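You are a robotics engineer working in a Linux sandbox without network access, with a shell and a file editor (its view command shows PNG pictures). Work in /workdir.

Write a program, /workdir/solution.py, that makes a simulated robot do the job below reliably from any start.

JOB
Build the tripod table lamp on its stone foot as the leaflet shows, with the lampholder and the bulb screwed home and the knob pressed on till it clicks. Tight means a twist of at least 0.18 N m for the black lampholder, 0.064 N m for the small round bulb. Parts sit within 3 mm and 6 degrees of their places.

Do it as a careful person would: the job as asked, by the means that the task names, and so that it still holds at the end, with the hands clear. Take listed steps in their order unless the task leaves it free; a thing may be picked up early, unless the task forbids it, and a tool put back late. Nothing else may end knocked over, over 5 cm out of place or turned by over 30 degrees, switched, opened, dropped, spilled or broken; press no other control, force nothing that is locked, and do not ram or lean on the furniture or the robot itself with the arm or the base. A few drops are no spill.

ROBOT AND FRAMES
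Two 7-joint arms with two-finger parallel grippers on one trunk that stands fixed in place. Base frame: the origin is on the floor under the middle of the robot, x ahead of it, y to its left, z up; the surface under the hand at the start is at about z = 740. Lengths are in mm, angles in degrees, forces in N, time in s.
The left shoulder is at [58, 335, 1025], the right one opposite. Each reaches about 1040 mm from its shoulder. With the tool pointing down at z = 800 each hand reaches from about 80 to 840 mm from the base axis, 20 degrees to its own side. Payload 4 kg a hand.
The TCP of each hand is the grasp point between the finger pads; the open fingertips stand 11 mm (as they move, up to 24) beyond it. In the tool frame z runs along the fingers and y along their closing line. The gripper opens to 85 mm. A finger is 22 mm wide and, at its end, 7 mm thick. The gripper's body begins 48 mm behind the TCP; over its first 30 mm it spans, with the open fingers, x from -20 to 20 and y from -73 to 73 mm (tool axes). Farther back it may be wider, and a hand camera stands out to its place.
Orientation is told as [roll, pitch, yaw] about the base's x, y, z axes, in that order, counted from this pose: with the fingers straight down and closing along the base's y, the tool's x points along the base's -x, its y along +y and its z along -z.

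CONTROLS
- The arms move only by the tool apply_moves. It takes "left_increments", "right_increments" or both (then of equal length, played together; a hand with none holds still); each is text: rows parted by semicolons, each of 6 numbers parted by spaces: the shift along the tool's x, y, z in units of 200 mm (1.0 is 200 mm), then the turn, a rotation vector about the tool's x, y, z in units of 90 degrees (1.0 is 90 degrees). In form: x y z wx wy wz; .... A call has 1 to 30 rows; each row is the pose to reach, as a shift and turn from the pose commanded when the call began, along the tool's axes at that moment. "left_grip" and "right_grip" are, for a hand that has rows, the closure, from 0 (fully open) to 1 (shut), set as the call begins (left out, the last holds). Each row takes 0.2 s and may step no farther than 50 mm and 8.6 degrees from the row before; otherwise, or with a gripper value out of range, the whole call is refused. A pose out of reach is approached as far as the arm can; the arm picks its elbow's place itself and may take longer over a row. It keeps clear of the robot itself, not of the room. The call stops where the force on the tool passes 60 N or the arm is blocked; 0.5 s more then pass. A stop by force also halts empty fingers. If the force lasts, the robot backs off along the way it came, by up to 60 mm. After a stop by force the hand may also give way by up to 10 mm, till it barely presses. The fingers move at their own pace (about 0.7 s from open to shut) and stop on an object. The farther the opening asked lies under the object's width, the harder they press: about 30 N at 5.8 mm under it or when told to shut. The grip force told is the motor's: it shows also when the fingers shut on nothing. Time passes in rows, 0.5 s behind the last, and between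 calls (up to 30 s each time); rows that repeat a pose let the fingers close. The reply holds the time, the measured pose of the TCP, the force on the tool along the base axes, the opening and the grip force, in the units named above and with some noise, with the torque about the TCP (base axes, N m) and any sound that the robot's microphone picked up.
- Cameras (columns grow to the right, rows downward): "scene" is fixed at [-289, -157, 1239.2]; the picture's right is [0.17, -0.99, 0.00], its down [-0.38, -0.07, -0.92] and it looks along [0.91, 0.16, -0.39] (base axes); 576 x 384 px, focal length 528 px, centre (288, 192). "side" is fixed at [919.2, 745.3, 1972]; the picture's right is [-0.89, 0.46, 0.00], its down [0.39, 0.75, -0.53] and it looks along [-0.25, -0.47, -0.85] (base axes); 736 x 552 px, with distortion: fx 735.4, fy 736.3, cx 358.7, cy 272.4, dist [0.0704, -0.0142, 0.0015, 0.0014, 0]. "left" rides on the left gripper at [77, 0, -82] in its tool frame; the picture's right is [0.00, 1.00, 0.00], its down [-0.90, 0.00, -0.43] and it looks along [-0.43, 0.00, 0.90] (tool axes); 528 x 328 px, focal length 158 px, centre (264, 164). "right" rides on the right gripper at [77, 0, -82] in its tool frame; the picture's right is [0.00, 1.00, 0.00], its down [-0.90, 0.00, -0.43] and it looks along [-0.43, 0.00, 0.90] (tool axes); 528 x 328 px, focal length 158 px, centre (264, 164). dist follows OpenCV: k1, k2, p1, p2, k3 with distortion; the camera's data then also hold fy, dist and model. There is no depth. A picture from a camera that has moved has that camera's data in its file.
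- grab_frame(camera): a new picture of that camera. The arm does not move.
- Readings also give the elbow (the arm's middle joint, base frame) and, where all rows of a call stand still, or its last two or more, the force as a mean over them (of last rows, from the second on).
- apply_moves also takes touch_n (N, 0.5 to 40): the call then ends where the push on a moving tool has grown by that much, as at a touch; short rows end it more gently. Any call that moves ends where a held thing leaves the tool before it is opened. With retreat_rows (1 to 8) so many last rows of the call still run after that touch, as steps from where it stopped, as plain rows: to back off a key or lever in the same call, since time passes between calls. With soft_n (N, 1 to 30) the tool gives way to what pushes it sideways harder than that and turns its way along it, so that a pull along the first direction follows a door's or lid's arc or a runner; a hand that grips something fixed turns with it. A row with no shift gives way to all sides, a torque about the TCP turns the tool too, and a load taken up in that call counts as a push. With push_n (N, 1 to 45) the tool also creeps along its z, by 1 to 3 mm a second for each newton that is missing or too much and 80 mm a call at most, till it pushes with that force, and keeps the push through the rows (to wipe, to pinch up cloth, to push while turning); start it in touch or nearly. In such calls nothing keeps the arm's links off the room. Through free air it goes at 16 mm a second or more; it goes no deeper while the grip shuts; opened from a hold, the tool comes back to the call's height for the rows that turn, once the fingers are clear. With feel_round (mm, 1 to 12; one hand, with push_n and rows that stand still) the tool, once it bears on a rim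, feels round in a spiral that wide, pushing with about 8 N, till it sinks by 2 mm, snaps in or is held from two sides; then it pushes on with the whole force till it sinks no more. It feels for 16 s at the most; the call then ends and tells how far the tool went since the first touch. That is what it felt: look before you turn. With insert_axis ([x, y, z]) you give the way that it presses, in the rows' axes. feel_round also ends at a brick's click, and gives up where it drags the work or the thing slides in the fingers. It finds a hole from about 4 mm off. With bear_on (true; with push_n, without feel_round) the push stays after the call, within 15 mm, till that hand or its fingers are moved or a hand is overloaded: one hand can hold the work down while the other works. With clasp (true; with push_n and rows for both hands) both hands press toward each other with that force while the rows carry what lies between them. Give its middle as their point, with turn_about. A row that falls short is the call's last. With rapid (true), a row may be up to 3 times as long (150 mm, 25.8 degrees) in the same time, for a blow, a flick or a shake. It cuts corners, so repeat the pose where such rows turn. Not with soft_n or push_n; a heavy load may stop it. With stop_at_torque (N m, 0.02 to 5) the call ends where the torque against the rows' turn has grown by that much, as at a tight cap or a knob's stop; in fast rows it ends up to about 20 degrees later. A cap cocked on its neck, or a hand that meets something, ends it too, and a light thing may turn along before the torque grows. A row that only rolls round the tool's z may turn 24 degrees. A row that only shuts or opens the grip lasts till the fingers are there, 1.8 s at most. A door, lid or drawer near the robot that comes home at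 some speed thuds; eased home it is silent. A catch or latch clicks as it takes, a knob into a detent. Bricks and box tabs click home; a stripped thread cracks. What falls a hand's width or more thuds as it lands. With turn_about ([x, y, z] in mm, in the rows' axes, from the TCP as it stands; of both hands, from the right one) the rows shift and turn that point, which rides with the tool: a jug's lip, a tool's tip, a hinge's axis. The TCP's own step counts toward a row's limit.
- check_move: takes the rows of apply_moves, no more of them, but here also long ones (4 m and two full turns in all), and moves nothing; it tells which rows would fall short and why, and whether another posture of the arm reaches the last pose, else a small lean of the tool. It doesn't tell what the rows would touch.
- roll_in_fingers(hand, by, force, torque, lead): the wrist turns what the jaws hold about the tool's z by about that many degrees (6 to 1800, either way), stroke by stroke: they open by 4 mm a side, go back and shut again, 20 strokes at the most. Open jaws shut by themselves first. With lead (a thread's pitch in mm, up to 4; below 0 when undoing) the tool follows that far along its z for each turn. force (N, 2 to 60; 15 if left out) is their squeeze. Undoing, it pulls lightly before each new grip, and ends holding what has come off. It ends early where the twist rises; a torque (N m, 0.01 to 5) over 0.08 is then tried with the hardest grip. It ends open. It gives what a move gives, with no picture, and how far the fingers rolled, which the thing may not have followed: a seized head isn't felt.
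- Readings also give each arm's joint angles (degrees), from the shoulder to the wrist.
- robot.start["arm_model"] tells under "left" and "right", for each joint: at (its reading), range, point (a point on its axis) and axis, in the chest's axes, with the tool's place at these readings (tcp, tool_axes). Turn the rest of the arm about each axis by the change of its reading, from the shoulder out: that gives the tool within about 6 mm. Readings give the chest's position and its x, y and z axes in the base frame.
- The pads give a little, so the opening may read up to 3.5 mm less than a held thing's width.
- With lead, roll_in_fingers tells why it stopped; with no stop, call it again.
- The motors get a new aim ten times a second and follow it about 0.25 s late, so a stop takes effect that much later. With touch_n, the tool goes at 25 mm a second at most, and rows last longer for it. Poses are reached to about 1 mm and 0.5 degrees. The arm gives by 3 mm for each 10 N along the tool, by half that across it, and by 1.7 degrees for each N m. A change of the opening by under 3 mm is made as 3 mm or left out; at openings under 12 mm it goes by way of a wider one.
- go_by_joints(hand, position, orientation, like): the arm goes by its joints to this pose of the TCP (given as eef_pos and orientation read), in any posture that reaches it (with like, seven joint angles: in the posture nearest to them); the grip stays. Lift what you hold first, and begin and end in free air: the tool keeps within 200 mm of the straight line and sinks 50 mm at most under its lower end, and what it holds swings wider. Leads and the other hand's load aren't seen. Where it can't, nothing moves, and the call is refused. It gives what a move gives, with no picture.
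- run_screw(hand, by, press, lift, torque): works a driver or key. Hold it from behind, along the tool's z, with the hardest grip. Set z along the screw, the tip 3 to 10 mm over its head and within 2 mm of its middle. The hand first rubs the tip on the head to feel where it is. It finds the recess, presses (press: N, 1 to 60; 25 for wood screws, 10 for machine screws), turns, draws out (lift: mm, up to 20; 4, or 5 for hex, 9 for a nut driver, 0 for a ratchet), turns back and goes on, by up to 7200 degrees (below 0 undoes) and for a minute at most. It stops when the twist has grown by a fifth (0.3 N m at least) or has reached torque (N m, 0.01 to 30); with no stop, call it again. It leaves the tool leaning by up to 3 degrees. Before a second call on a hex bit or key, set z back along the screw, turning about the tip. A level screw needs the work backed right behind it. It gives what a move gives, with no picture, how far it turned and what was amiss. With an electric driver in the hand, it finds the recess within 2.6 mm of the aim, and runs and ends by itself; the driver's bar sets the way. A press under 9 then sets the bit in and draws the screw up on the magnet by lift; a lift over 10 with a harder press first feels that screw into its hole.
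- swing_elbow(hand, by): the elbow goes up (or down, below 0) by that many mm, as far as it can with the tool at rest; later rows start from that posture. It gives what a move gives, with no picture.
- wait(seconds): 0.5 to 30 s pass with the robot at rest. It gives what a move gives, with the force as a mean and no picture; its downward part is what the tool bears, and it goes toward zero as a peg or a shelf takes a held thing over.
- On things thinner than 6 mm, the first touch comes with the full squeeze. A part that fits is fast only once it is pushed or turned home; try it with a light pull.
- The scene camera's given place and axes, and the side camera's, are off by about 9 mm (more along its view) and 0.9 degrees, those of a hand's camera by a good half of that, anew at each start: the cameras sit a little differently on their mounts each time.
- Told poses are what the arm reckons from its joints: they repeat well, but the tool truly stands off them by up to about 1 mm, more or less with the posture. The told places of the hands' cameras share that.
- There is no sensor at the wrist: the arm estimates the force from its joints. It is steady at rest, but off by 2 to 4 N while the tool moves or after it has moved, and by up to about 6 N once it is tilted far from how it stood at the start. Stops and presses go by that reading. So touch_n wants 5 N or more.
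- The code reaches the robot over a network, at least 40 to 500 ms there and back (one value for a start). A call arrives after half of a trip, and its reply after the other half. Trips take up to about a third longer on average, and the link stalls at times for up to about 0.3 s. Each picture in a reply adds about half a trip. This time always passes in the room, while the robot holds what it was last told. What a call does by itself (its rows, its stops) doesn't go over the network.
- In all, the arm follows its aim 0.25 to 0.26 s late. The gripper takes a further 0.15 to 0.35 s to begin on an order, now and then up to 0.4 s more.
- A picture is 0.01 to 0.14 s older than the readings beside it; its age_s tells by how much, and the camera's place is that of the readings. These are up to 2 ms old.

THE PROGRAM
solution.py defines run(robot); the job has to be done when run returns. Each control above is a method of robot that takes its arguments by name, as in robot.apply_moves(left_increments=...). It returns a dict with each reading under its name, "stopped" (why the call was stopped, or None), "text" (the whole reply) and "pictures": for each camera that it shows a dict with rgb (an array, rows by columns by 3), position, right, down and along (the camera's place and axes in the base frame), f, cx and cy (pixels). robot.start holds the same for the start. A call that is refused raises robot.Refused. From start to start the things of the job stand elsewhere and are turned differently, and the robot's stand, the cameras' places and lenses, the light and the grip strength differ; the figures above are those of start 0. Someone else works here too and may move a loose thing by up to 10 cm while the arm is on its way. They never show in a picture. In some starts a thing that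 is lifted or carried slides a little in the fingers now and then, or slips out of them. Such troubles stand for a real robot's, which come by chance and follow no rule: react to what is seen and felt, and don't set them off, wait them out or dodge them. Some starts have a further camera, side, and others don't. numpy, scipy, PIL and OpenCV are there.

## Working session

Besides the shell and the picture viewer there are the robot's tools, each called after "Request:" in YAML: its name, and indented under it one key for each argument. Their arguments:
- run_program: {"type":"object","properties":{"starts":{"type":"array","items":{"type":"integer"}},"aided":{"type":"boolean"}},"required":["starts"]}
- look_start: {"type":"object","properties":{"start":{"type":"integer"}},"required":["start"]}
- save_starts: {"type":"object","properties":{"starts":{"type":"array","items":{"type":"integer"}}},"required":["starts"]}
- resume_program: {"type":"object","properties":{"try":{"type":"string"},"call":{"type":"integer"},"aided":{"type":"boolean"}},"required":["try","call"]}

Start 0 reads:
t: 0.0
left_eef_pos: [480.6, 255.0, 1046.4]
left_orientation: [0.0, -0.1, 0.1]
left_wrist_force: [0.0, 0.0, 0.0]
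left_torque: [0.0, 0.0, 0.0]
left_opening: 85.3
left_gripper_force: 0.0
left_joint angles: [-27.1, 26.1, -57.0, 85.3, 21.9, 80.4, 149.2]
left_elbow: [217.0, 418.9, 1405.0]
right_eef_pos: [516.1, -170.5, 1035.2]
right_orientation: [0.0, -0.1, 0.0]
right_wrist_force: [0.0, 0.0, 0.0]
right_torque: [0.0, 0.0, 0.0]
right_opening: 85.3
right_gripper_force: 0.0
right_joint angles: [-6.1, 30.6, -43.3, 75.9, 20.7, 81.3, 143.8]
right_elbow: [268.1, -359.0, 1389.1]
chest position: [0.1, 0.1, 1024.7]
chest axes: [[1.0, -0.0002, 0.0], [0.0002, 1.0, 0.0], [0.0, 0.0, 1.0]]
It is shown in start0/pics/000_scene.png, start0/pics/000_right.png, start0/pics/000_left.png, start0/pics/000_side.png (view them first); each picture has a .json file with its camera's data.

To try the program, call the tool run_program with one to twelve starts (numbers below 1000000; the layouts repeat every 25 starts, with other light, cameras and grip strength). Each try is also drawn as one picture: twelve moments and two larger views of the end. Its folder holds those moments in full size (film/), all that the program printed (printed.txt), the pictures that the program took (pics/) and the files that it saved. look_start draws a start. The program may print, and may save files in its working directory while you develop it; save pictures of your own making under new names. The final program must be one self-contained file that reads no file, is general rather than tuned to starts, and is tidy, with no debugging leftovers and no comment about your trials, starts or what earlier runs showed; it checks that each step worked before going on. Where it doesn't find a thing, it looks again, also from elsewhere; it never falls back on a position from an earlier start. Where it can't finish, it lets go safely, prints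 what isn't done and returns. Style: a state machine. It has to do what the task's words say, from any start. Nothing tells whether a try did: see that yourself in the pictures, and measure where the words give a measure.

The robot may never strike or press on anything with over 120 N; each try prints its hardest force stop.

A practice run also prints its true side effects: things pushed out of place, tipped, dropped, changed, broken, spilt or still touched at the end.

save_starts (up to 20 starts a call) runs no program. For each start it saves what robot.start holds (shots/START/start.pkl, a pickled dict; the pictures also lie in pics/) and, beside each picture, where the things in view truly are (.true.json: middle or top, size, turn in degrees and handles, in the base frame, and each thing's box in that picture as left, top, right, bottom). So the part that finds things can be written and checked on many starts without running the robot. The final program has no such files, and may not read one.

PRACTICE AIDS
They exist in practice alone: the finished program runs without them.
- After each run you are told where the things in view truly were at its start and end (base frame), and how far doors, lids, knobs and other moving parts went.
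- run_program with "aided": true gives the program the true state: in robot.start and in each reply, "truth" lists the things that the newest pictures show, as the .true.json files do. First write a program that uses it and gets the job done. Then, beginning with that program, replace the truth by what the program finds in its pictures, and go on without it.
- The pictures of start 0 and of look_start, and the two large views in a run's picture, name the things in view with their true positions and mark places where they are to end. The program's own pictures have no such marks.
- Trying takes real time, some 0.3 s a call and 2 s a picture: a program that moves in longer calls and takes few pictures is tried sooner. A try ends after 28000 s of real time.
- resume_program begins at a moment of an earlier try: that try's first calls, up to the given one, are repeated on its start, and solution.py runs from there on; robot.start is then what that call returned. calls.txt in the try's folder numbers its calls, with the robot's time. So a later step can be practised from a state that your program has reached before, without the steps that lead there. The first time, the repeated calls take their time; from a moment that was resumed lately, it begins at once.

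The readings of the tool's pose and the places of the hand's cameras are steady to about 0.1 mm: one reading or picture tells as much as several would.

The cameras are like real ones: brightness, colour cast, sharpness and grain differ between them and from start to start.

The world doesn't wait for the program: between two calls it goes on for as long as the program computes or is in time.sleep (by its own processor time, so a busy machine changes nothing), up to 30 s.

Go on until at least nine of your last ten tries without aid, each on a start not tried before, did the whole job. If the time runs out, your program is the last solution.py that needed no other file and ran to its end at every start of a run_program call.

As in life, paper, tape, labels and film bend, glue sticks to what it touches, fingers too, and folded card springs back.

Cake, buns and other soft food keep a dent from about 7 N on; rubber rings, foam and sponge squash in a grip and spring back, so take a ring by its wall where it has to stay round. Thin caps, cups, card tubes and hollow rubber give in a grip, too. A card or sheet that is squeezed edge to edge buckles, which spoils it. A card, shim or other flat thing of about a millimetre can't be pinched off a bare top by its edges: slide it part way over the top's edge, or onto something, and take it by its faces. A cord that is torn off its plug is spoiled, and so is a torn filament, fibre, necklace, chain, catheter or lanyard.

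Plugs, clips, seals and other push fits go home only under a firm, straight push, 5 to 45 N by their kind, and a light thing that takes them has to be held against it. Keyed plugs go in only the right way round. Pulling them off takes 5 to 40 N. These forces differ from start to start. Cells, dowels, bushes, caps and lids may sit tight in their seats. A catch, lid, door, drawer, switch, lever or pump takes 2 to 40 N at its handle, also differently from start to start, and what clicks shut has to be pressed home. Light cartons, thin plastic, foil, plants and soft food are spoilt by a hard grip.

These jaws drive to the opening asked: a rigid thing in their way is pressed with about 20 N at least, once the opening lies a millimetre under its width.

```bash
cd /workdir; ls -laR . | head -50; nproc; free -g; python3 -c "import cv2, scipy, numpy; print(cv2.__version__, scipy.__version__, numpy.__version__)"; cat start0/pics/*.json
```

```text
.:
total 16
drwxr-xr-x  4 agent agent 4096 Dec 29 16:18 .
drwxr-xr-x 22 root  root  4096 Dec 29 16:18 ..
drwxr-xr-x  2 agent agent 4096 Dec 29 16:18 pics
drwxr-xr-x  3 agent agent 4096 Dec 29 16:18 start0

./pics:
total 8
drwxr-xr-x 2 agent agent 4096 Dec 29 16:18 .
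drwxr-xr-x 4 agent agent 4096 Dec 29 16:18 ..

./start0:
total 12
drwxr-xr-x 3 agent agent 4096 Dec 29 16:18 .
drwxr-xr-x 4 agent agent 4096 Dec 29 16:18 ..
drwxr-xr-x 2 agent agent 4096 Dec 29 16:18 pics

./start0/pics:
total 1424
drwxr-xr-x 2 agent agent   4096 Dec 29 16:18 .
drwxr-xr-x 3 agent agent   4096 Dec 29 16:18 ..
-rw-r--r-- 1 agent agent    194 Jan  1  1970 000_left.json
-rw-r--r-- 1 agent agent 248337 Jan  1  1970 000_left.png
-rw-r--r-- 1 agent agent    191 Jan  1  1970 000_right.json
-rw-r--r-- 1 agent agent 281451 Jan  1  1970 000_right.png
-rw-r--r-- 1 agent agent    198 Jan  1  1970 000_scene.json
-rw-r--r-- 1 agent agent 357554 Jan  1  1970 000_scene.png
-rw-r--r-- 1 agent agent    269 Jan  1  1970 000_side.json
-rw-r--r-- 1 agent agent 540089 Jan  1  1970 000_side.png
2
               total        used        free      shared  buff/cache   available
Mem:               3           0           3           0           0           3
Swap:              0           0           0
4.12.0 1.16.1 2.3.5
{"position": [403.4, 256.0, 1127.5], "right": [-0.0003, 1.0, 0.0011], "down": [0.9021, -0.0002, 0.4316], "along": [0.4316, 0.0011, -0.9021], "f": 158.0, "cx": 264.0, "cy": 164.0, "age_s": 0.027}{"position": [438.8, -171.8, 1116.1], "right": [0.0004, 1.0, 0.0014], "down": [0.902, -0.001, 0.4319], "along": [0.4319, 0.0011, -0.902], "f": 158.0, "cx": 264.0, "cy": 164.0, "age_s": 0.026}{"position": [-289.0, -157.0, 1239.2], "right": [0.1685, -0.9857, 0.0], "down": [-0.3848, -0.0658, -0.9207], "along": [0.9075, 0.1552, -0.3904], "f": 527.5, "cx": 288.0, "cy": 192.0, "age_s": 0.041}{"position": [919.2, 745.3, 1972.0], "right": [-0.8874, 0.461, 0.0], "down": [0.39, 0.7508, -0.533], "along": [-0.2457, -0.473, -0.8461], "f": 735.4, "cx": 358.7, "cy": 272.4, "fy": 736.3, "dist":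 [0.0704, -0.0142, 0.0015, 0.0014, 0], "model": "radial", "age_s": 0.046}
```

View /workdir/start0/pics/000_scene.png

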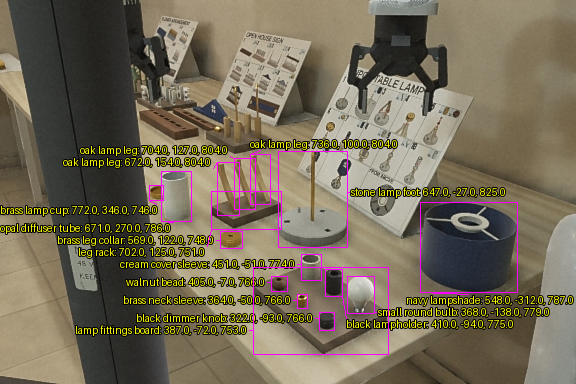

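View /workdir/start0/pics/000_right.png

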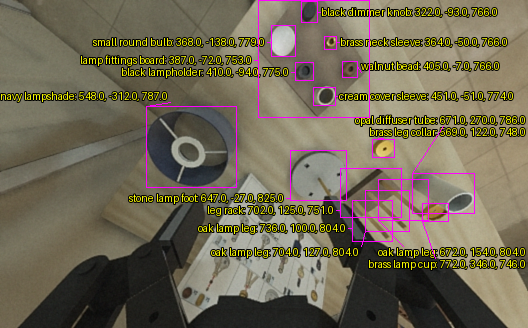

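View /workdir/start0/pics/000_left.png

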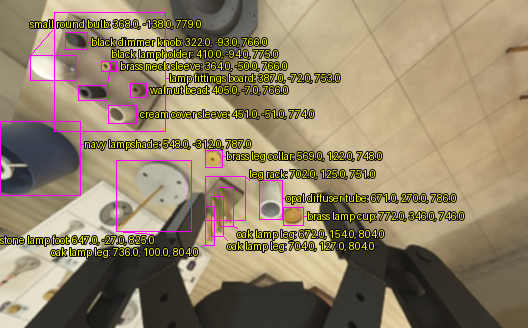

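View /workdir/start0/pics/000_side.png

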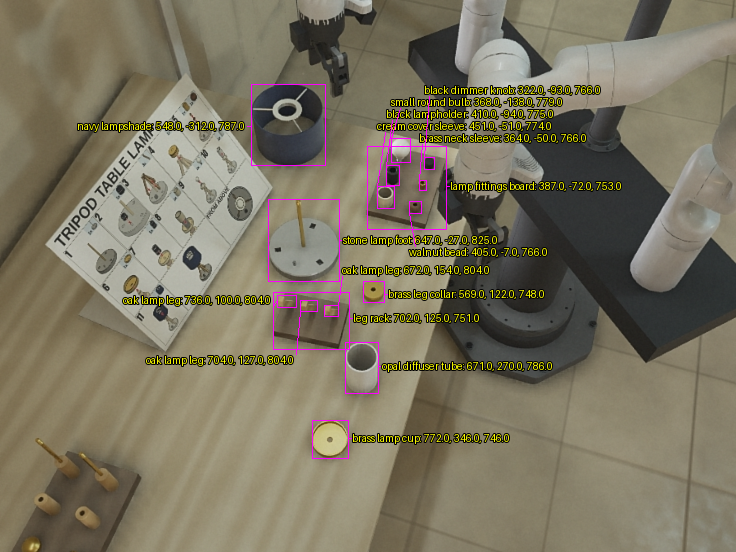

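Request:
save_starts:
  starts: [0,1,2,3,4,5,6,7,8,9,10,11,12,13,14,15,16,17,18,19]

```text
shots/0: start.pkl, pics/000_scene.true.json, pics/000_right.true.json, pics/000_left.true.json, pics/000_side.true.json
shots/1: start.pkl, pics/000_scene.true.json, pics/000_right.true.json, pics/000_left.true.json, pics/000_side.true.json
shots/2: start.pkl, pics/000_scene.true.json, pics/000_right.true.json, pics/000_left.true.json, pics/000_side.true.json
shots/3: start.pkl, pics/000_scene.true.json, pics/000_right.true.json, pics/000_left.true.json, pics/000_side.true.json
shots/4: start.pkl, pics/000_scene.true.json, pics/000_right.true.json, pics/000_left.true.json, pics/000_side.true.json
shots/5: start.pkl, pics/000_scene.true.json, pics/000_right.true.json, pics/000_left.true.json, pics/000_side.true.json
shots/6: start.pkl, pics/000_scene.true.json, pics/000_right.true.json, pics/000_left.true.json, pics/000_side.true.json
shots/7: start.pkl, pics/000_scene.true.json, pics/000_right.true.json, pics/000_left.true.json, pics/000_side.true.json
shots/8: start.pkl, pics/000_scene.true.json, pics/000_right.true.json, pics/000_left.true.json, pics/000_side.true.json
shots/9: start.pkl, pics/000_scene.true.json, pics/000_right.true.json, pics/000_left.true.json, pics/000_side.true.json
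shots/10: start.pkl, pics/000_scene.true.json, pics/000_right.true.json, pics/000_left.true.json, pics/000_side.true.json
shots/11: start.pkl, pics/000_scene.true.json, pics/000_right.true.json, pics/000_left.true.json, pics/000_side.true.json
shots/12: start.pkl, pics/000_scene.true.json, pics/000_right.true.json, pics/000_left.true.json, pics/000_side.true.json
shots/13: start.pkl, pics/000_scene.true.json, pics/000_right.true.json, pics/000_left.true.json, pics/000_side.true.json
shots/14: start.pkl, pics/000_scene.true.json, pics/000_right.true.json, pics/000_left.true.json, pics/000_side.true.json
shots/15: start.pkl, pics/000_scene.true.json, pics/000_right.true.json, pics/000_left.true.json, pics/000_side.true.json
shots/16: start.pkl, pics/000_scene.true.json, pics/000_right.true.json, pics/000_left.true.json, pics/000_side.true.json
shots/17: start.pkl, pics/000_scene.true.json, pics/000_right.true.json, pics/000_left.true.json, pics/000_side.true.json
shots/18: start.pkl, pics/000_scene.true.json, pics/000_right.true.json, pics/000_left.true.json, pics/000_side.true.json
shots/19: start.pkl, pics/000_scene.true.json, pics/000_right.true.json, pics/000_left.true.json, pics/000_side.true.json
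```

```bash
cd /workdir; ls shots shots/0 shots/0/pics; cat shots/0/pics/*scene*.true.json
```

```text
shots:
0
1
10
11
12
13
14
15
16
17
18
19
2
3
4
5
6
7
8
9

shots/0:
pics
start.pkl

shots/0/pics:
000_left.json
000_left.png
000_left.true.json
000_right.json
000_right.png
000_right.true.json
000_scene.json
000_scene.png
000_scene.true.json
000_side.json
000_side.png
000_side.true.json
{"time_s": 0.0, "things": [{"name": "stone lamp foot", "centre": [647.0, -27.0, 825.0], "size": [140.0, 140.0, 170.0], "yaw": 134.0, "tilt": 0, "foot_top_z": [740.0, 910.0], "box": [278, 151, 347, 247]}, {"name": "oak lamp leg", "centre": [672.0, 154.0, 804.0], "size": [53.0, 10.0, 114.0], "yaw": -130.0, "tilt": 3, "foot_top_z": [746.0, 862.0], "box": [217, 162, 239, 215]}, {"name": "oak lamp leg", "centre": [704.0, 127.0, 804.0], "size": [53.0, 10.0, 114.0], "yaw": -130.0, "tilt": 3, "foot_top_z": [746.0, 862.0], "box": [234, 158, 255, 209]}, {"name": "oak lamp leg", "centre": [736.0, 100.0, 804.0], "size": [53.0, 10.0, 114.0], "yaw": -130.0, "tilt": 3, "foot_top_z": [746.0, 862.0], "box": [250, 154, 270, 204]}, {"name": "brass leg collar", "centre": [569.0, 122.0, 748.0], "size": [41.0, 41.0, 16.0], "yaw": -51.0, "tilt": 0, "foot_top_z": [740.0, 756.0], "box": [220, 231, 242, 248]}, {"name": "walnut bead", "centre": [405.0, -7.0, 766.0], "size": [26.0, 26.0, 16.0], "yaw": -134.0, "tilt": 0, "foot_top_z": [758.0, 774.0], "box": [271, 276, 287, 291]}, {"name": "brass neck sleeve", "centre": [364.0, -50.0, 766.0], "size": [15.0, 15.0, 16.0], "yaw": -134.0, "tilt": 0, "foot_top_z": [758.0, 774.0], "box": [297, 294, 307, 308]}, {"name": "brass lamp cup", "centre": [772.0, 346.0, 746.0], "size": [62.0, 62.0, 13.0], "yaw": -39.0, "tilt": 0, "foot_top_z": [740.0, 753.0], "box": [149, 185, 163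, 200]}, {"name": "cream cover sleeve", "centre": [451.0, -51.0, 774.0], "size": [33.0, 33.0, 32.0], "yaw": -134.0, "tilt": 0, "foot_top_z": [758.0, 790.0], "box": [301, 254, 321, 280]}, {"name": "opal diffuser tube", "centre": [671.0, 270.0, 786.0], "size": [56.0, 56.0, 92.0], "yaw": -114.0, "tilt": 0, "foot_top_z": [740.0, 832.0], "box": [161, 171, 191, 221]}, {"name": "navy lampshade", "centre": [548.0, -312.0, 787.0], "size": [150.0, 150.0, 95.0], "yaw": 121.0, "tilt": 0, "foot_top_z": [740.0, 835.0], "box": [420, 202, 517, 292]}, {"name": "black lampholder", "centre": [410.0, -94.0, 775.0], "size": [26.0, 26.0, 34.0], "yaw": -134.0, "tilt": 0, "foot_top_z": [758.0, 792.0], "box": [325, 269, 342, 296]}, {"name": "small round bulb", "centre": [368.0, -138.0, 779.0], "size": [40.0, 40.0, 67.0], "yaw": -134.0, "tilt": 0, "foot_top_z": [746.0, 813.0], "box": [347, 276, 374, 313]}, {"name": "black dimmer knob", "centre": [322.0, -93.0, 766.0], "size": [22.0, 22.0, 16.0], "yaw": -134.0, "tilt": 0, "foot_top_z": [758.0, 774.0], "box": [319, 312, 334, 330]}, {"name": "lamp fittings board", "centre": [387.0, -72.0, 753.0], "size": [180.0, 125.0, 26.0], "yaw": -134.0, "tilt": 0, "foot_top_z": [740.0, 766.0], "box": [253, 267, 388, 354]}, {"name": "leg rack", "centre": [702.0, 125.0, 751.0], "size": [85.0, 125.0, 22.0], "yaw": -130.0, "tilt": 0, "foot_top_z": [740.0, 762.0], "box": [211, 191, 281, 229]}]}
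```

Request:
save_starts:
  starts: [20,21,22,23,24]

```text
shots/20: start.pkl, pics/000_scene.true.json, pics/000_right.true.json, pics/000_left.true.json, pics/000_side.true.json
shots/21: start.pkl, pics/000_scene.true.json, pics/000_right.true.json, pics/000_left.true.json, pics/000_side.true.json
shots/22: start.pkl, pics/000_scene.true.json, pics/000_right.true.json, pics/000_left.true.json, pics/000_side.true.json
shots/23: start.pkl, pics/000_scene.true.json, pics/000_right.true.json, pics/000_left.true.json, pics/000_side.true.json
shots/24: start.pkl, pics/000_scene.true.json, pics/000_right.true.json, pics/000_left.true.json, pics/000_side.true.json
```

```bash
cd /workdir; mkdir -p tmp; cat > show.py <<'E'
import pickle, json
d=pickle.load(open('shots/0/start.pkl','rb'))
for k,v in d.items():
    if k=='pictures':
        for c,p in v.items(): print(c,{a:(b if a!='rgb' else b.shape) for a,b in p.items()})
    else: print(k,repr(v)[:2500])
E
python3 show.py
python3 - <<'E'
from PIL import Image
import numpy as np
ims=[Image.open(f'/workdir/shots/{i}/pics/000_scene.png').convert('RGB') for i in range(12)]
print([i.size for i in ims])
W=Image.new('RGB',(576*3,384*4))
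for i,m in enumerate(ims): W.paste(m,((i%3)*576,(i//3)*384))
W.save('/workdir/tmp/m.png')
E
```

```text
stopped None
text 't: 0.0\nleft_eef_pos: [480.6, 255.0, 1046.4]\nleft_orientation: [0.0, -0.1, 0.1]\nleft_wrist_force: [0.0, 0.0, 0.0]\nleft_torque: [0.0, 0.0, 0.0]\nleft_opening: 85.3\nleft_gripper_force: 0.0\nleft_joint angles: [-27.1, 26.1, -57.0, 85.3, 21.9, 80.4, 149.2]\nleft_elbow: [217.0, 418.9, 1405.0]\nright_eef_pos: [516.1, -170.5, 1035.2]\nright_orientation: [0.0, -0.1, 0.0]\nright_wrist_force: [0.0, 0.0, 0.0]\nright_torque: [0.0, 0.0, 0.0]\nright_opening: 85.3\nright_gripper_force: 0.0\nright_joint angles: [-6.1, 30.6, -43.3, 75.9, 20.7, 81.3, 143.8]\nright_elbow: [268.1, -359.0, 1389.1]\nchest position: [0.1, 0.1, 1024.7]\nchest axes: [[1.0, -0.0002, 0.0], [0.0002, 1.0, 0.0], [0.0, 0.0, 1.0]]'
t 0.0
left_eef_pos [480.6, 255.0, 1046.4]
left_orientation [0.0, -0.1, 0.1]
left_wrist_force [0.0, 0.0, 0.0]
left_torque [0.0, 0.0, 0.0]
left_opening 85.3
left_gripper_force 0.0
left_joint angles [-27.1, 26.1, -57.0, 85.3, 21.9, 80.4, 149.2]
left_elbow [217.0, 418.9, 1405.0]
right_eef_pos [516.1, -170.5, 1035.2]
right_orientation [0.0, -0.1, 0.0]
right_wrist_force [0.0, 0.0, 0.0]
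right_torque [0.0, 0.0, 0.0]
right_opening 85.3
right_gripper_force 0.0
right_joint angles [-6.1, 30.6, -43.3, 75.9, 20.7, 81.3, 143.8]
right_elbow [268.1, -359.0, 1389.1]
chest position [0.1, 0.1, 1024.7]
chest axes [[1.0, -0.0002, 0.0], [0.0002, 1.0, 0.0], [0.0, 0.0, 1.0]]
scene {'position': array([-289. , -157. , 1239.2]), 'right': array([ 0.1685, -0.9857,  0.    ]), 'down': array([-0.3848, -0.0658, -0.9207]), 'along': array([ 0.9075,  0.1552, -0.3904]), 'f': 527.5, 'cx': 288.0, 'cy': 192.0, 'age_s': 0.041, 'rgb': (384, 576, 3)}
right {'position': array([ 438.8, -171.8, 1116.1]), 'right': array([4.0e-04, 1.0e+00, 1.4e-03]), 'down': array([ 0.902 , -0.001 ,  0.4319]), 'along': array([ 0.4319,  0.0011, -0.902 ]), 'f': 158.0, 'cx': 264.0, 'cy': 164.0, 'age_s': 0.026, 'rgb': (328, 528, 3)}
left {'position': array([ 403.4,  256. , 1127.5]), 'right': array([-3.0e-04,  1.0e+00,  1.1e-03]), 'down': array([ 9.021e-01, -2.000e-04,  4.316e-01]), 'along': array([ 0.4316,  0.0011, -0.9021]), 'f': 158.0, 'cx': 264.0, 'cy': 164.0, 'age_s': 0.027, 'rgb': (328, 528, 3)}
side {'position': array([ 919.2,  745.3, 1972. ]), 'right': array([-0.8874,  0.461 ,  0.    ]), 'down': array([ 0.39  ,  0.7508, -0.533 ]), 'along': array([-0.2457, -0.473 , -0.8461]), 'f': 735.4, 'cx': 358.7, 'cy': 272.4, 'fy': 736.3, 'dist': array([ 0.0704, -0.0142,  0.0015,  0.0014,  0.    ]), 'model': 'radial', 'age_s': 0.046, 'rgb': (552, 736, 3)}
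arm_model {'left': {'at': [-27.13, 26.05, -56.96, 85.28, 21.92, 80.44, 149.17], 'range': [[-175.0, 175.0], [-126.0, 126.0], [-175.0, 175.0], [2.0, 145.0], [-175.0, 175.0], [-117.0, 117.0], [-175.0, 175.0]], 'point': [[60.0, 330.0, -128.4], [57.6, 334.8, 0.0], [136.9, 382.6, 189.0], [216.4, 419.5, 380.3], [390.4, 309.0, 348.4], [480.1, 255.4, 330.9], [480.2, 255.2, 163.5]], 'axis': [[0.0, 0.0, -1.0], [-0.456, 0.89, 0.0], [0.3909, 0.2003, 0.8984], [0.4216, 0.8286, -0.3682], [0.8476, -0.5044, -0.1647], [0.5114, 0.8593, 0.0001], [0.0013, -0.0007, -1.0]], 'slides': [False, False, False, False, False, False, False], 'tcp': [480.4, 255.1, 21.4], 'tool_axes': [[-1.0, -0.0012, -0.0013], [-0.0012, 1.0, -0.0007], [0.0013, -0.0007, -1.0]]}, 'right': {'at': [-6.09, 30.57, -43.33, 75.91, 20.72, 81.33, 143.82], 'range': [[-175.0, 175.0], [-126.0, 126.0], [-175.0, 175.0], [2.0, 145.0], [-175.0, 175.0], [-117.0, 117.0], [-175.0, 175.0]], 'point': [[60.0, -330.0, -128.4], [59.4, -335.3, 0.0], [165.2, -353.0, 181.1], [268.3, -359.4, 364.5], [431.3, -232.6, 335.6], [515.7, -170.6, 319.8], [516.0, -170.4, 152.4]], 'axis': [[0.0, 0.0, 1.0], [0.1061, 0.9944, 0.0], [-0.5057, 0.054, -0.861], [-0.5103, 0.786, 0.349], [-0.7978, -0.5841, 0.1492], [-0.5909, 0.8068, -0.001], [-0.0019, -0.0002, 1.0]], 'slides': [False, False, False, False, False, False, False], 'tcp': [516.2, -170.4, 10.3], 'tool_axes': [[-1.0, -0.0007, -0.0019], [-0.0007, 1.0, 0.0002], [0.0019, 0.0002, -1.0]]}}
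[(576, 384), (576, 384), (576, 384), (576, 384), (576, 384), (576, 384), (576, 384), (576, 384), (576, 384), (576, 384), (576, 384), (576, 384)]
```

View /workdir/tmp/m.png

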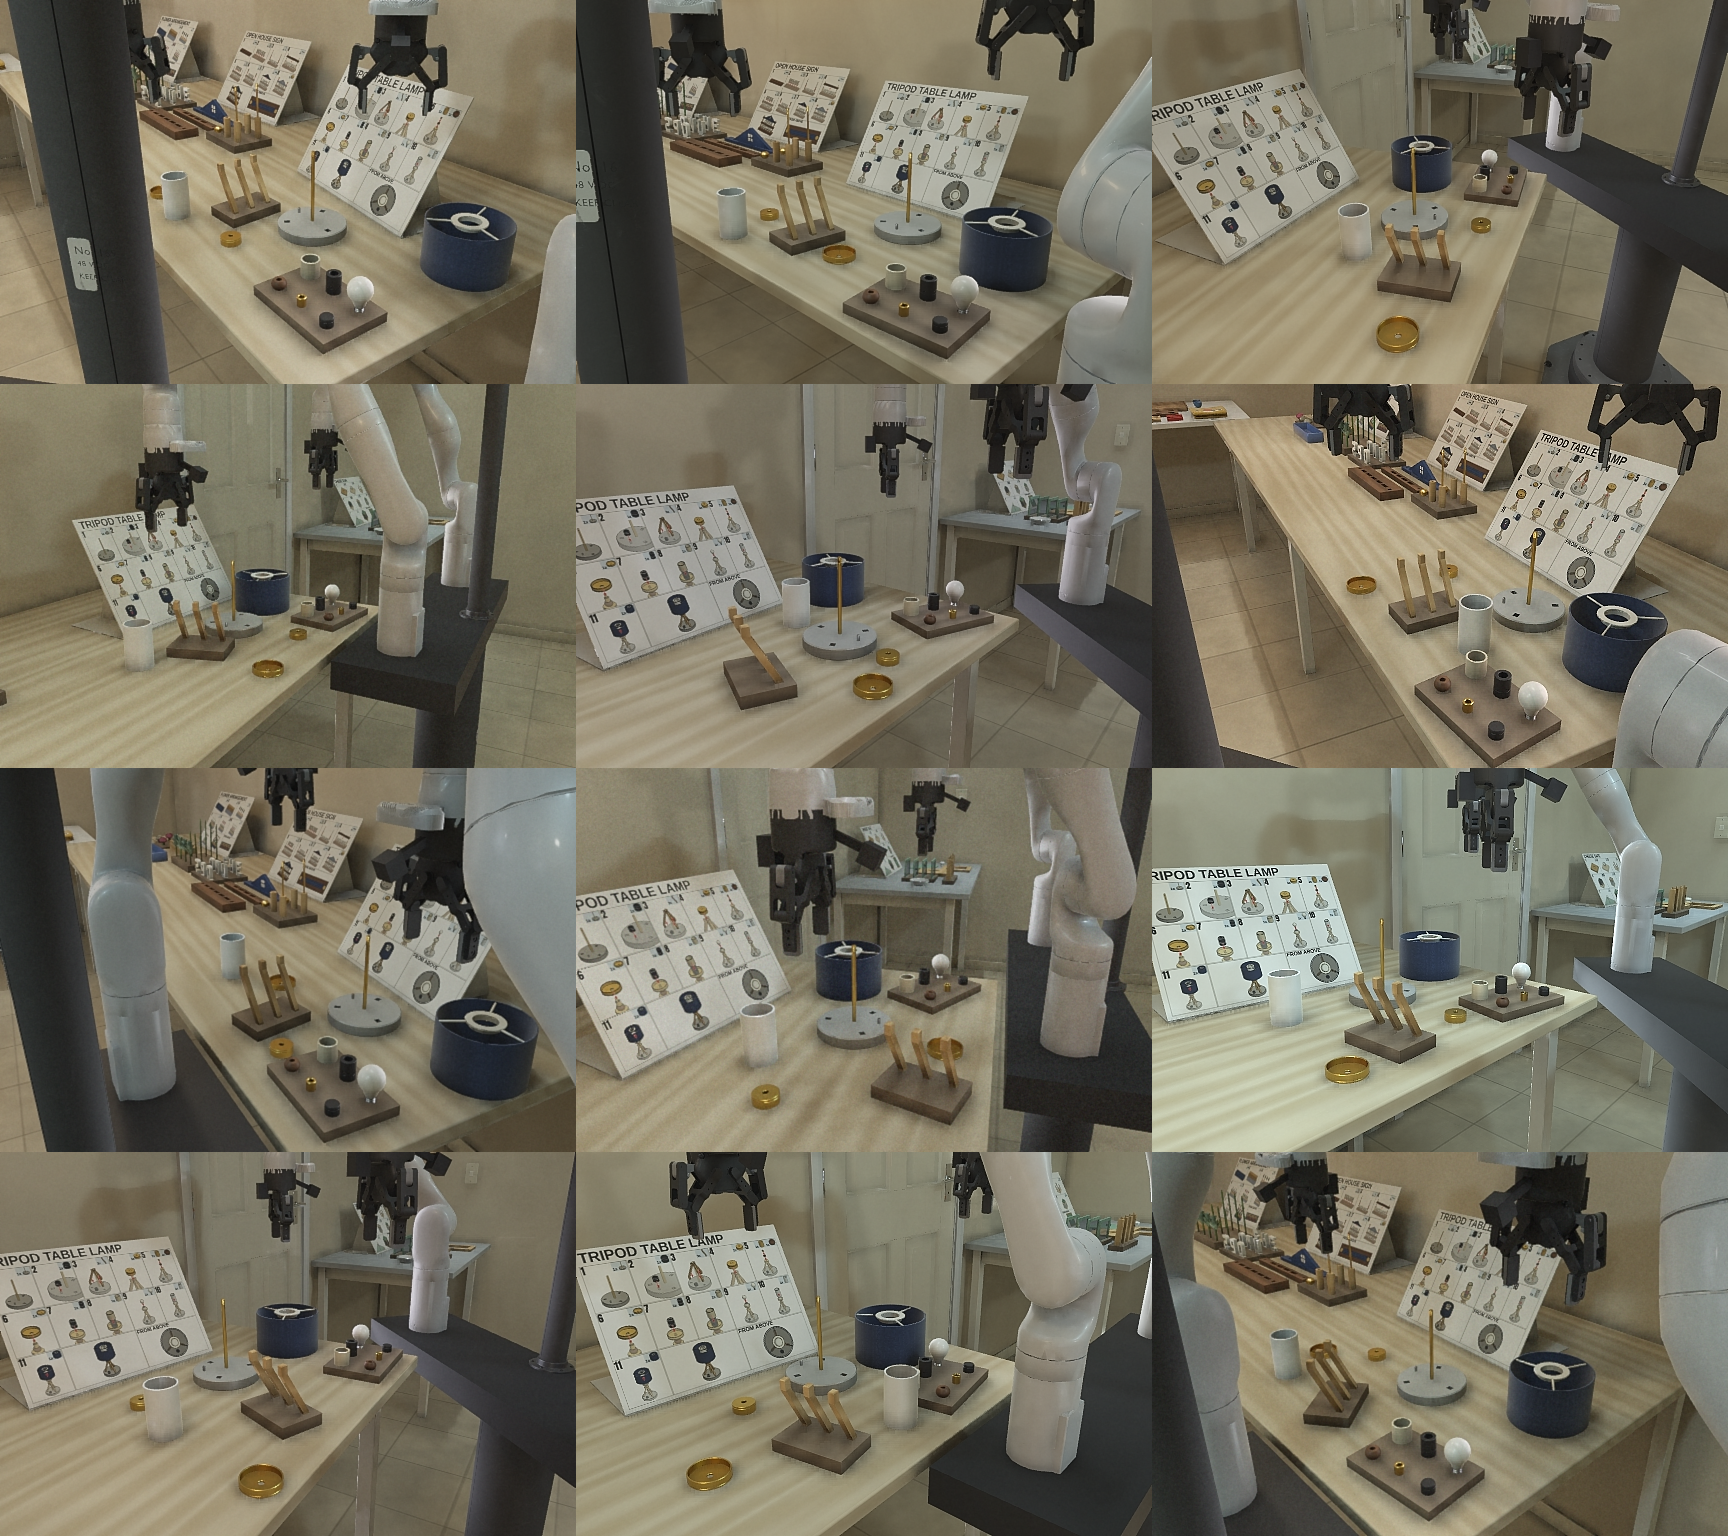

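```bash
cd /workdir; cat > truth.py <<'E'
import json,glob,pickle,numpy as np
def truth(i):
    T={}
    for f in sorted(glob.glob(f'/workdir/shots/{i}/pics/*.true.json')):
        for t in json.load(open(f))['things']:
            T[(t['name'],tuple(t['centre']))]=t
    return list(T.values())
def start(i): return pickle.load(open(f'/workdir/shots/{i}/start.pkl','rb'))
E
python3 - <<'E'
from truth import *
names=['stone lamp foot','leg rack','lamp fittings board','navy lampshade','brass leg collar','brass lamp cup','opal diffuser tube']
print(names)
for i in range(25):
    T=truth(i); s=start(i)
    r=f'{i:2d} '
    for n in names:
        for t in T:
            if t['name']==n: r+='(%4d %4d %4d)'%(t['centre'][0],t['centre'][1],t['yaw'])
    print(r, len(T), [t['foot_top_z'][0] for t in T if t['name']==names[0]], list(s['pictures']), s['left_eef_pos'], s['right_eef_pos'], s['left_orientation'][2], s['right_orientation'][2])
print(set(t['name'] for i in range(25) for t in truth(i)))
print(set((t['name'],tuple(t['size'])) for i in range(25) for t in truth(i)))
E
```

```text
['stone lamp foot', 'leg rack', 'lamp fittings board', 'navy lampshade', 'brass leg collar', 'brass lamp cup', 'opal diffuser tube']
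 0 ( 647  -27  134)( 702  125 -130)( 387  -72 -134)( 548 -312  121)( 569  122  -51)( 772  346  -39)( 671  270 -114) 16 [740.0] ['scene', 'right', 'left', 'side'] [480.6, 255.0, 1046.4] [516.1, -170.5, 1035.2] 0.1 0.0
 1 ( 727 -220 -123)( 673  -17 -142)( 394 -204 -129)( 546 -372 -120)( 800   80  -91)( 598  -82   47)( 703  136 -127) 16 [740.0] ['scene', 'right', 'left', 'side'] [528.5, 125.0, 1023.3] [421.0, -344.3, 1096.5] 0.0 0.0
 2 ( 638  -82 -140)( 703  106 -129)( 388 -163 -131)( 538 -280   52)( 521   -6   13)( 784  214  168)( 778  -26   -1) 16 [740.0] ['scene', 'right', 'left', 'side'] [518.3, 162.8, 1019.3] [481.6, -251.5, 1055.1] 0.0 0.0
 3 ( 451  387 -169)( 429  546  -72)( 278  198  -98)( 481  200 -102)( 287  366  141)( 252  568 -142)( 492  667  -20) 16 [740.0] ['scene', 'right', 'left', 'side'] [472.5, 585.3, 1020.2] [373.7, 42.6, 1072.0] 0.0 0.0
 4 ( 658 -109 -137)( 433 -213 -155)( 659 -388  -49)( 578  -31  -43)( 615   66  -16)( 742 -222 -172) 15 [740.0] ['scene', 'right', 'left', 'side'] [447.3, 106.0, 1080.7] [533.5, -370.6, 1001.9] 0.0 0.0
 5 ( 643 -138 -167)( 572   41 -134)( 343 -125 -126)( 524 -292  -47)( 757   56   45)( 636  210   58)( 496  -69 -146) 16 [740.0] ['scene', 'right', 'left', 'side'] [449.5, 96.9, 1078.4] [463.2, -284.8, 1092.8] -0.1 0.0
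 6 ( 481  340  173)( 318  411  -79)( 298  172  -91)( 539  107 -180)( 287  309 -171)( 413  553  111)( 343  655   92) 16 [740.0] ['scene', 'right', 'left', 'side'] [395.5, 487.2, 1097.9] [372.2, 57.5, 1009.5] 0.2 0.0
 7 ( 440  386  -87)( 284  555 -105)( 320  164 -119)( 515  184   89)( 499  631   13)( 267  415   23)( 562  525   42) 16 [740.0] ['scene', 'right', 'left', 'side'] [420.9, 635.9, 997.9] [375.4, 20.9, 1043.7] 0.0 0.0
 8 ( 690  -93   76)( 664  147 -132)( 425  -52 -145)( 585 -298 -176)( 548   33  -33)( 720  247   27)( 856   37   34) 16 [740.0] ['scene', 'right', 'left', 'side'] [510.9, 185.5, 1035.5] [498.5, -216.6, 1050.5] 0.0 0.0
 9 ( 641 -141   95)( 577   67 -157)( 332 -127 -133)( 469 -283  -24)( 813  -47   53)( 650  247   12)( 773   69   82) 16 [740.0] ['scene', 'right', 'left', 'side'] [436.7, 143.1, 1056.1] [470.3, -336.0, 1008.9] 0.0 -0.1
10 ( 494  356  103)( 315  529  -79)( 466  177 -179)( 509  530  -93)( 383  682  118)( 275  385    7) 16 [740.0] ['scene', 'right', 'left', 'side'] [478.2, 551.0, 1062.6] [375.9, 6.9, 1039.1] 0.1 0.1
11 ( 496  365 -178)( 316  428  -51)( 303  186  -84)( 589  148 -110)( 495  551  -63)( 417  651  -68)( 312  616  -86) 16 [740.0] ['scene', 'right', 'left', 'side'] [360.4, 538.9, 1028.6] [375.4, 28.0, 1071.3] 0.0 0.0
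12 ( 691  -73  -56)( 389 -118 -138)( 538 -239  137)( 790    6  -17)( 601   76   85)( 818  222    9) 16 [740.0] ['scene', 'right', 'left', 'side'] [482.7, 251.1, 1074.4] [517.6, -272.5, 1010.1] 0.0 0.1
13 ( 656 -101  -50)( 663  136 -149)( 421  -56 -142)( 549 -268  -68)( 600   48  179)( 778  283 -132)( 805  -16   15) 16 [740.0] ['scene', 'right', 'left', 'side'] [518.7, 161.5, 1004.8] [498.9, -214.8, 1018.7] 0.0 0.0
14 ( 492  482  176)( 294  506 -108)( 307  201  -86)( 532  171 -102)( 262  367   -5)( 284  625 -121)( 502  648    1) 16 [740.0] ['scene', 'right', 'left', 'side'] [416.5, 468.4, 1096.0] [372.9, 48.7, 1065.7] 0.0 0.0
15 ( 750  -76 -138)( 682  138 -135)( 443  -55 -122)( 555 -231   31)( 880  -22  -53)( 781  230  -26)( 593   43  -58) 16 [740.0] ['scene', 'right', 'left', 'side'] [515.9, 169.0, 1004.1] [425.9, -173.9, 1079.1] -0.1 0.0
16 ( 642   34  137)( 595  281 -143)( 377   28 -120)( 455 -144  138)( 552  -56   71)( 715  216   38)( 770  352 -144) 16 [740.0] ['scene', 'right', 'left', 'side'] [500.1, 367.5, 1081.9] [453.7, -74.0, 998.3] 0.0 0.0
17 ( 665  -24  165)( 761  160 -145)( 446   47 -139)( 565 -234    4)( 689  280  134)( 964  153  141)( 573  210  -98) 16 [740.0] ['scene', 'right', 'left', 'side'] [524.8, 343.1, 1019.7] [429.6, -164.4, 1068.2] -0.1 0.0
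18 ( 662   31  124)( 709  229 -135)( 395   -4 -139)( 522 -175  -31)( 522  171 -174)( 854  278   67)( 815  137  -31) 16 [740.0] ['scene', 'right', 'left', 'side'] [484.3, 247.2, 989.5] [509.5, -187.7, 1048.5] 0.0 0.0
19 ( 465  352  -89)( 289  429  -88)( 268  146  -92)( 491  155   93)( 505  470   91)( 277  601  105)( 445  683 -154) 16 [740.0] ['scene', 'right', 'left', 'side'] [416.5, 597.6, 1007.6] [454.1, 71.0, 1052.9] 0.0 0.0
20 ( 609   13 -127)( 658  162 -132)( 386  -77 -127)( 626 -264 -130)( 524 -114  -90)( 781   32 -151)( 535  209  -60) 16 [740.0] ['scene', 'right', 'left', 'side'] [476.8, 260.4, 1047.3] [503.0, -205.7, 1019.7] -0.1 0.0
21 ( 424  340   -9)( 345  485  -92)( 310  101  -92)( 638  108 -101)( 277  355 -176)( 331  635  -12)( 472  575  -44) 16 [740.0] ['scene', 'right', 'left', 'side'] [368.7, 475.8, 988.8] [369.9, 72.3, 1071.6] 0.0 0.0
22 ( 666  -49  -21)( 631  203 -114)( 404  -22 -122)( 499 -187 -143)( 757  121   47)( 787  273  -90)( 556  103   75) 16 [740.0] ['scene', 'right', 'left', 'side'] [432.6, 155.4, 1094.0] [436.1, -145.6, 1074.2] 0.0 0.0
23 ( 563 -126  140)( 622   80 -121)( 334 -195 -136)( 474 -318   33)( 459  -47 -156)( 793  166  166)( 783  -63    0) 16 [740.0] ['scene', 'right', 'left', 'side'] [457.2, 48.2, 1001.9] [442.2, -315.2, 1093.9] 0.1 0.0
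24 ( 632 -235   48)( 633   35 -137)( 446 -197 -137)( 647 -498   17)( 560  -89   -9)( 751  -29    4)( 835  120  -88) 16 [740.0] ['scene', 'right', 'left', 'side'] [535.3, 92.9, 1018.4] [458.1, -291.9, 1082.7] -0.1 0.0
{'black dimmer knob', 'leg rack', 'brass lamp cup', 'cream cover sleeve', 'stone lamp foot', 'navy lampshade', 'walnut bead', 'oak lamp leg', 'opal diffuser tube', 'black lampholder', 'brass neck sleeve', 'small round bulb', 'brass leg collar', 'lamp leaflet', 'lamp fittings board'}
{('lamp leaflet', (420.0, 193.0, 265.0)), ('small round bulb', (40.0, 40.0, 67.0)), ('black lampholder', (26.0, 26.0, 34.0)), ('leg rack', (85.0, 125.0, 22.0)), ('stone lamp foot', (140.0, 140.0, 170.0)), ('walnut bead', (26.0, 26.0, 16.0)), ('black dimmer knob', (22.0, 22.0, 16.0)), ('lamp fittings board', (180.0, 125.0, 26.0)), ('navy lampshade', (150.0, 150.0, 95.0)), ('cream cover sleeve', (33.0, 33.0, 32.0)), ('opal diffuser tube', (56.0, 56.0, 92.0)), ('brass neck sleeve', (15.0, 15.0, 16.0)), ('brass lamp cup', (62.0, 62.0, 13.0)), ('oak lamp leg', (53.0, 10.0, 114.0)), ('brass leg collar', (41.0, 41.0, 16.0))}
```

Request:
look_start:
  start: 7

```text
t: 0.0
left_eef_pos: [420.9, 635.9, 997.9]
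left_orientation: [0.0, 0.0, 0.0]
left_wrist_force: [0.0, 0.0, 0.0]
left_torque: [0.0, 0.0, 0.0]
left_opening: 85.2
left_gripper_force: 0.1
left_joint angles: [-34.7, 24.5, 8.6, 84.3, -3.8, 71.5, -136.2]
left_elbow: [200.9, 433.9, 1407.1]
right_eef_pos: [375.4, 20.9, 1043.7]
right_orientation: [0.0, 0.0, 0.0]
right_wrist_force: [0.0, 0.0, 0.0]
right_torque: [0.0, 0.0, 0.0]
right_opening: 85.2
right_gripper_force: 0.1
right_joint angles: [50.8, 22.7, 4.5, 78.2, -1.8, 79.2, 133.7]
right_elbow: [167.0, -207.1, 1412.9]
chest position: [-0.1, -0.1, 1024.8]
chest axes: [[1.0, 0.0, 0.0], [0.0, 1.0, 0.0], [0.0, 0.0, 1.0]]
pictures: runs/003_start7/pics/000_scene.png, runs/003_start7/pics/000_right.png, runs/003_start7/pics/000_left.png, runs/003_start7/pics/000_side.png
```

```bash
cd /workdir; python3 - <<'E'
from truth import *
for i in range(25):
    for t in truth(i):
        if t['name']=='lamp leaflet': print(i,t)
from PIL import Image
a=Image.open('shots/2/pics/000_scene.png').crop((0,70,230,280)).resize((920,840),Image.LANCZOS)
b=Image.open('shots/8/pics/000_scene.png').crop((0,70,230,280)).resize((920,840),Image.LANCZOS)
W=Image.new('RGB',(1840,840)); W.paste(a,(0,0)); W.paste(b,(920,0)); W.save('tmp/m.png')
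E
```

```text
10 {'name': 'lamp leaflet', 'centre': [714.0, 461.0, 873.0], 'size': [420.0, 193.0, 265.0], 'yaw': -96.0, 'tilt': 0, 'foot_top_z': [740.0, 1005.0], 'box': [291, 22, 566, 298]}
12 {'name': 'lamp leaflet', 'centre': [863.0, -224.0, 873.0], 'size': [420.0, 193.0, 265.0], 'yaw': -129.0, 'tilt': 0, 'foot_top_z': [740.0, 1005.0], 'box': [372, 57, 615, 318]}
```

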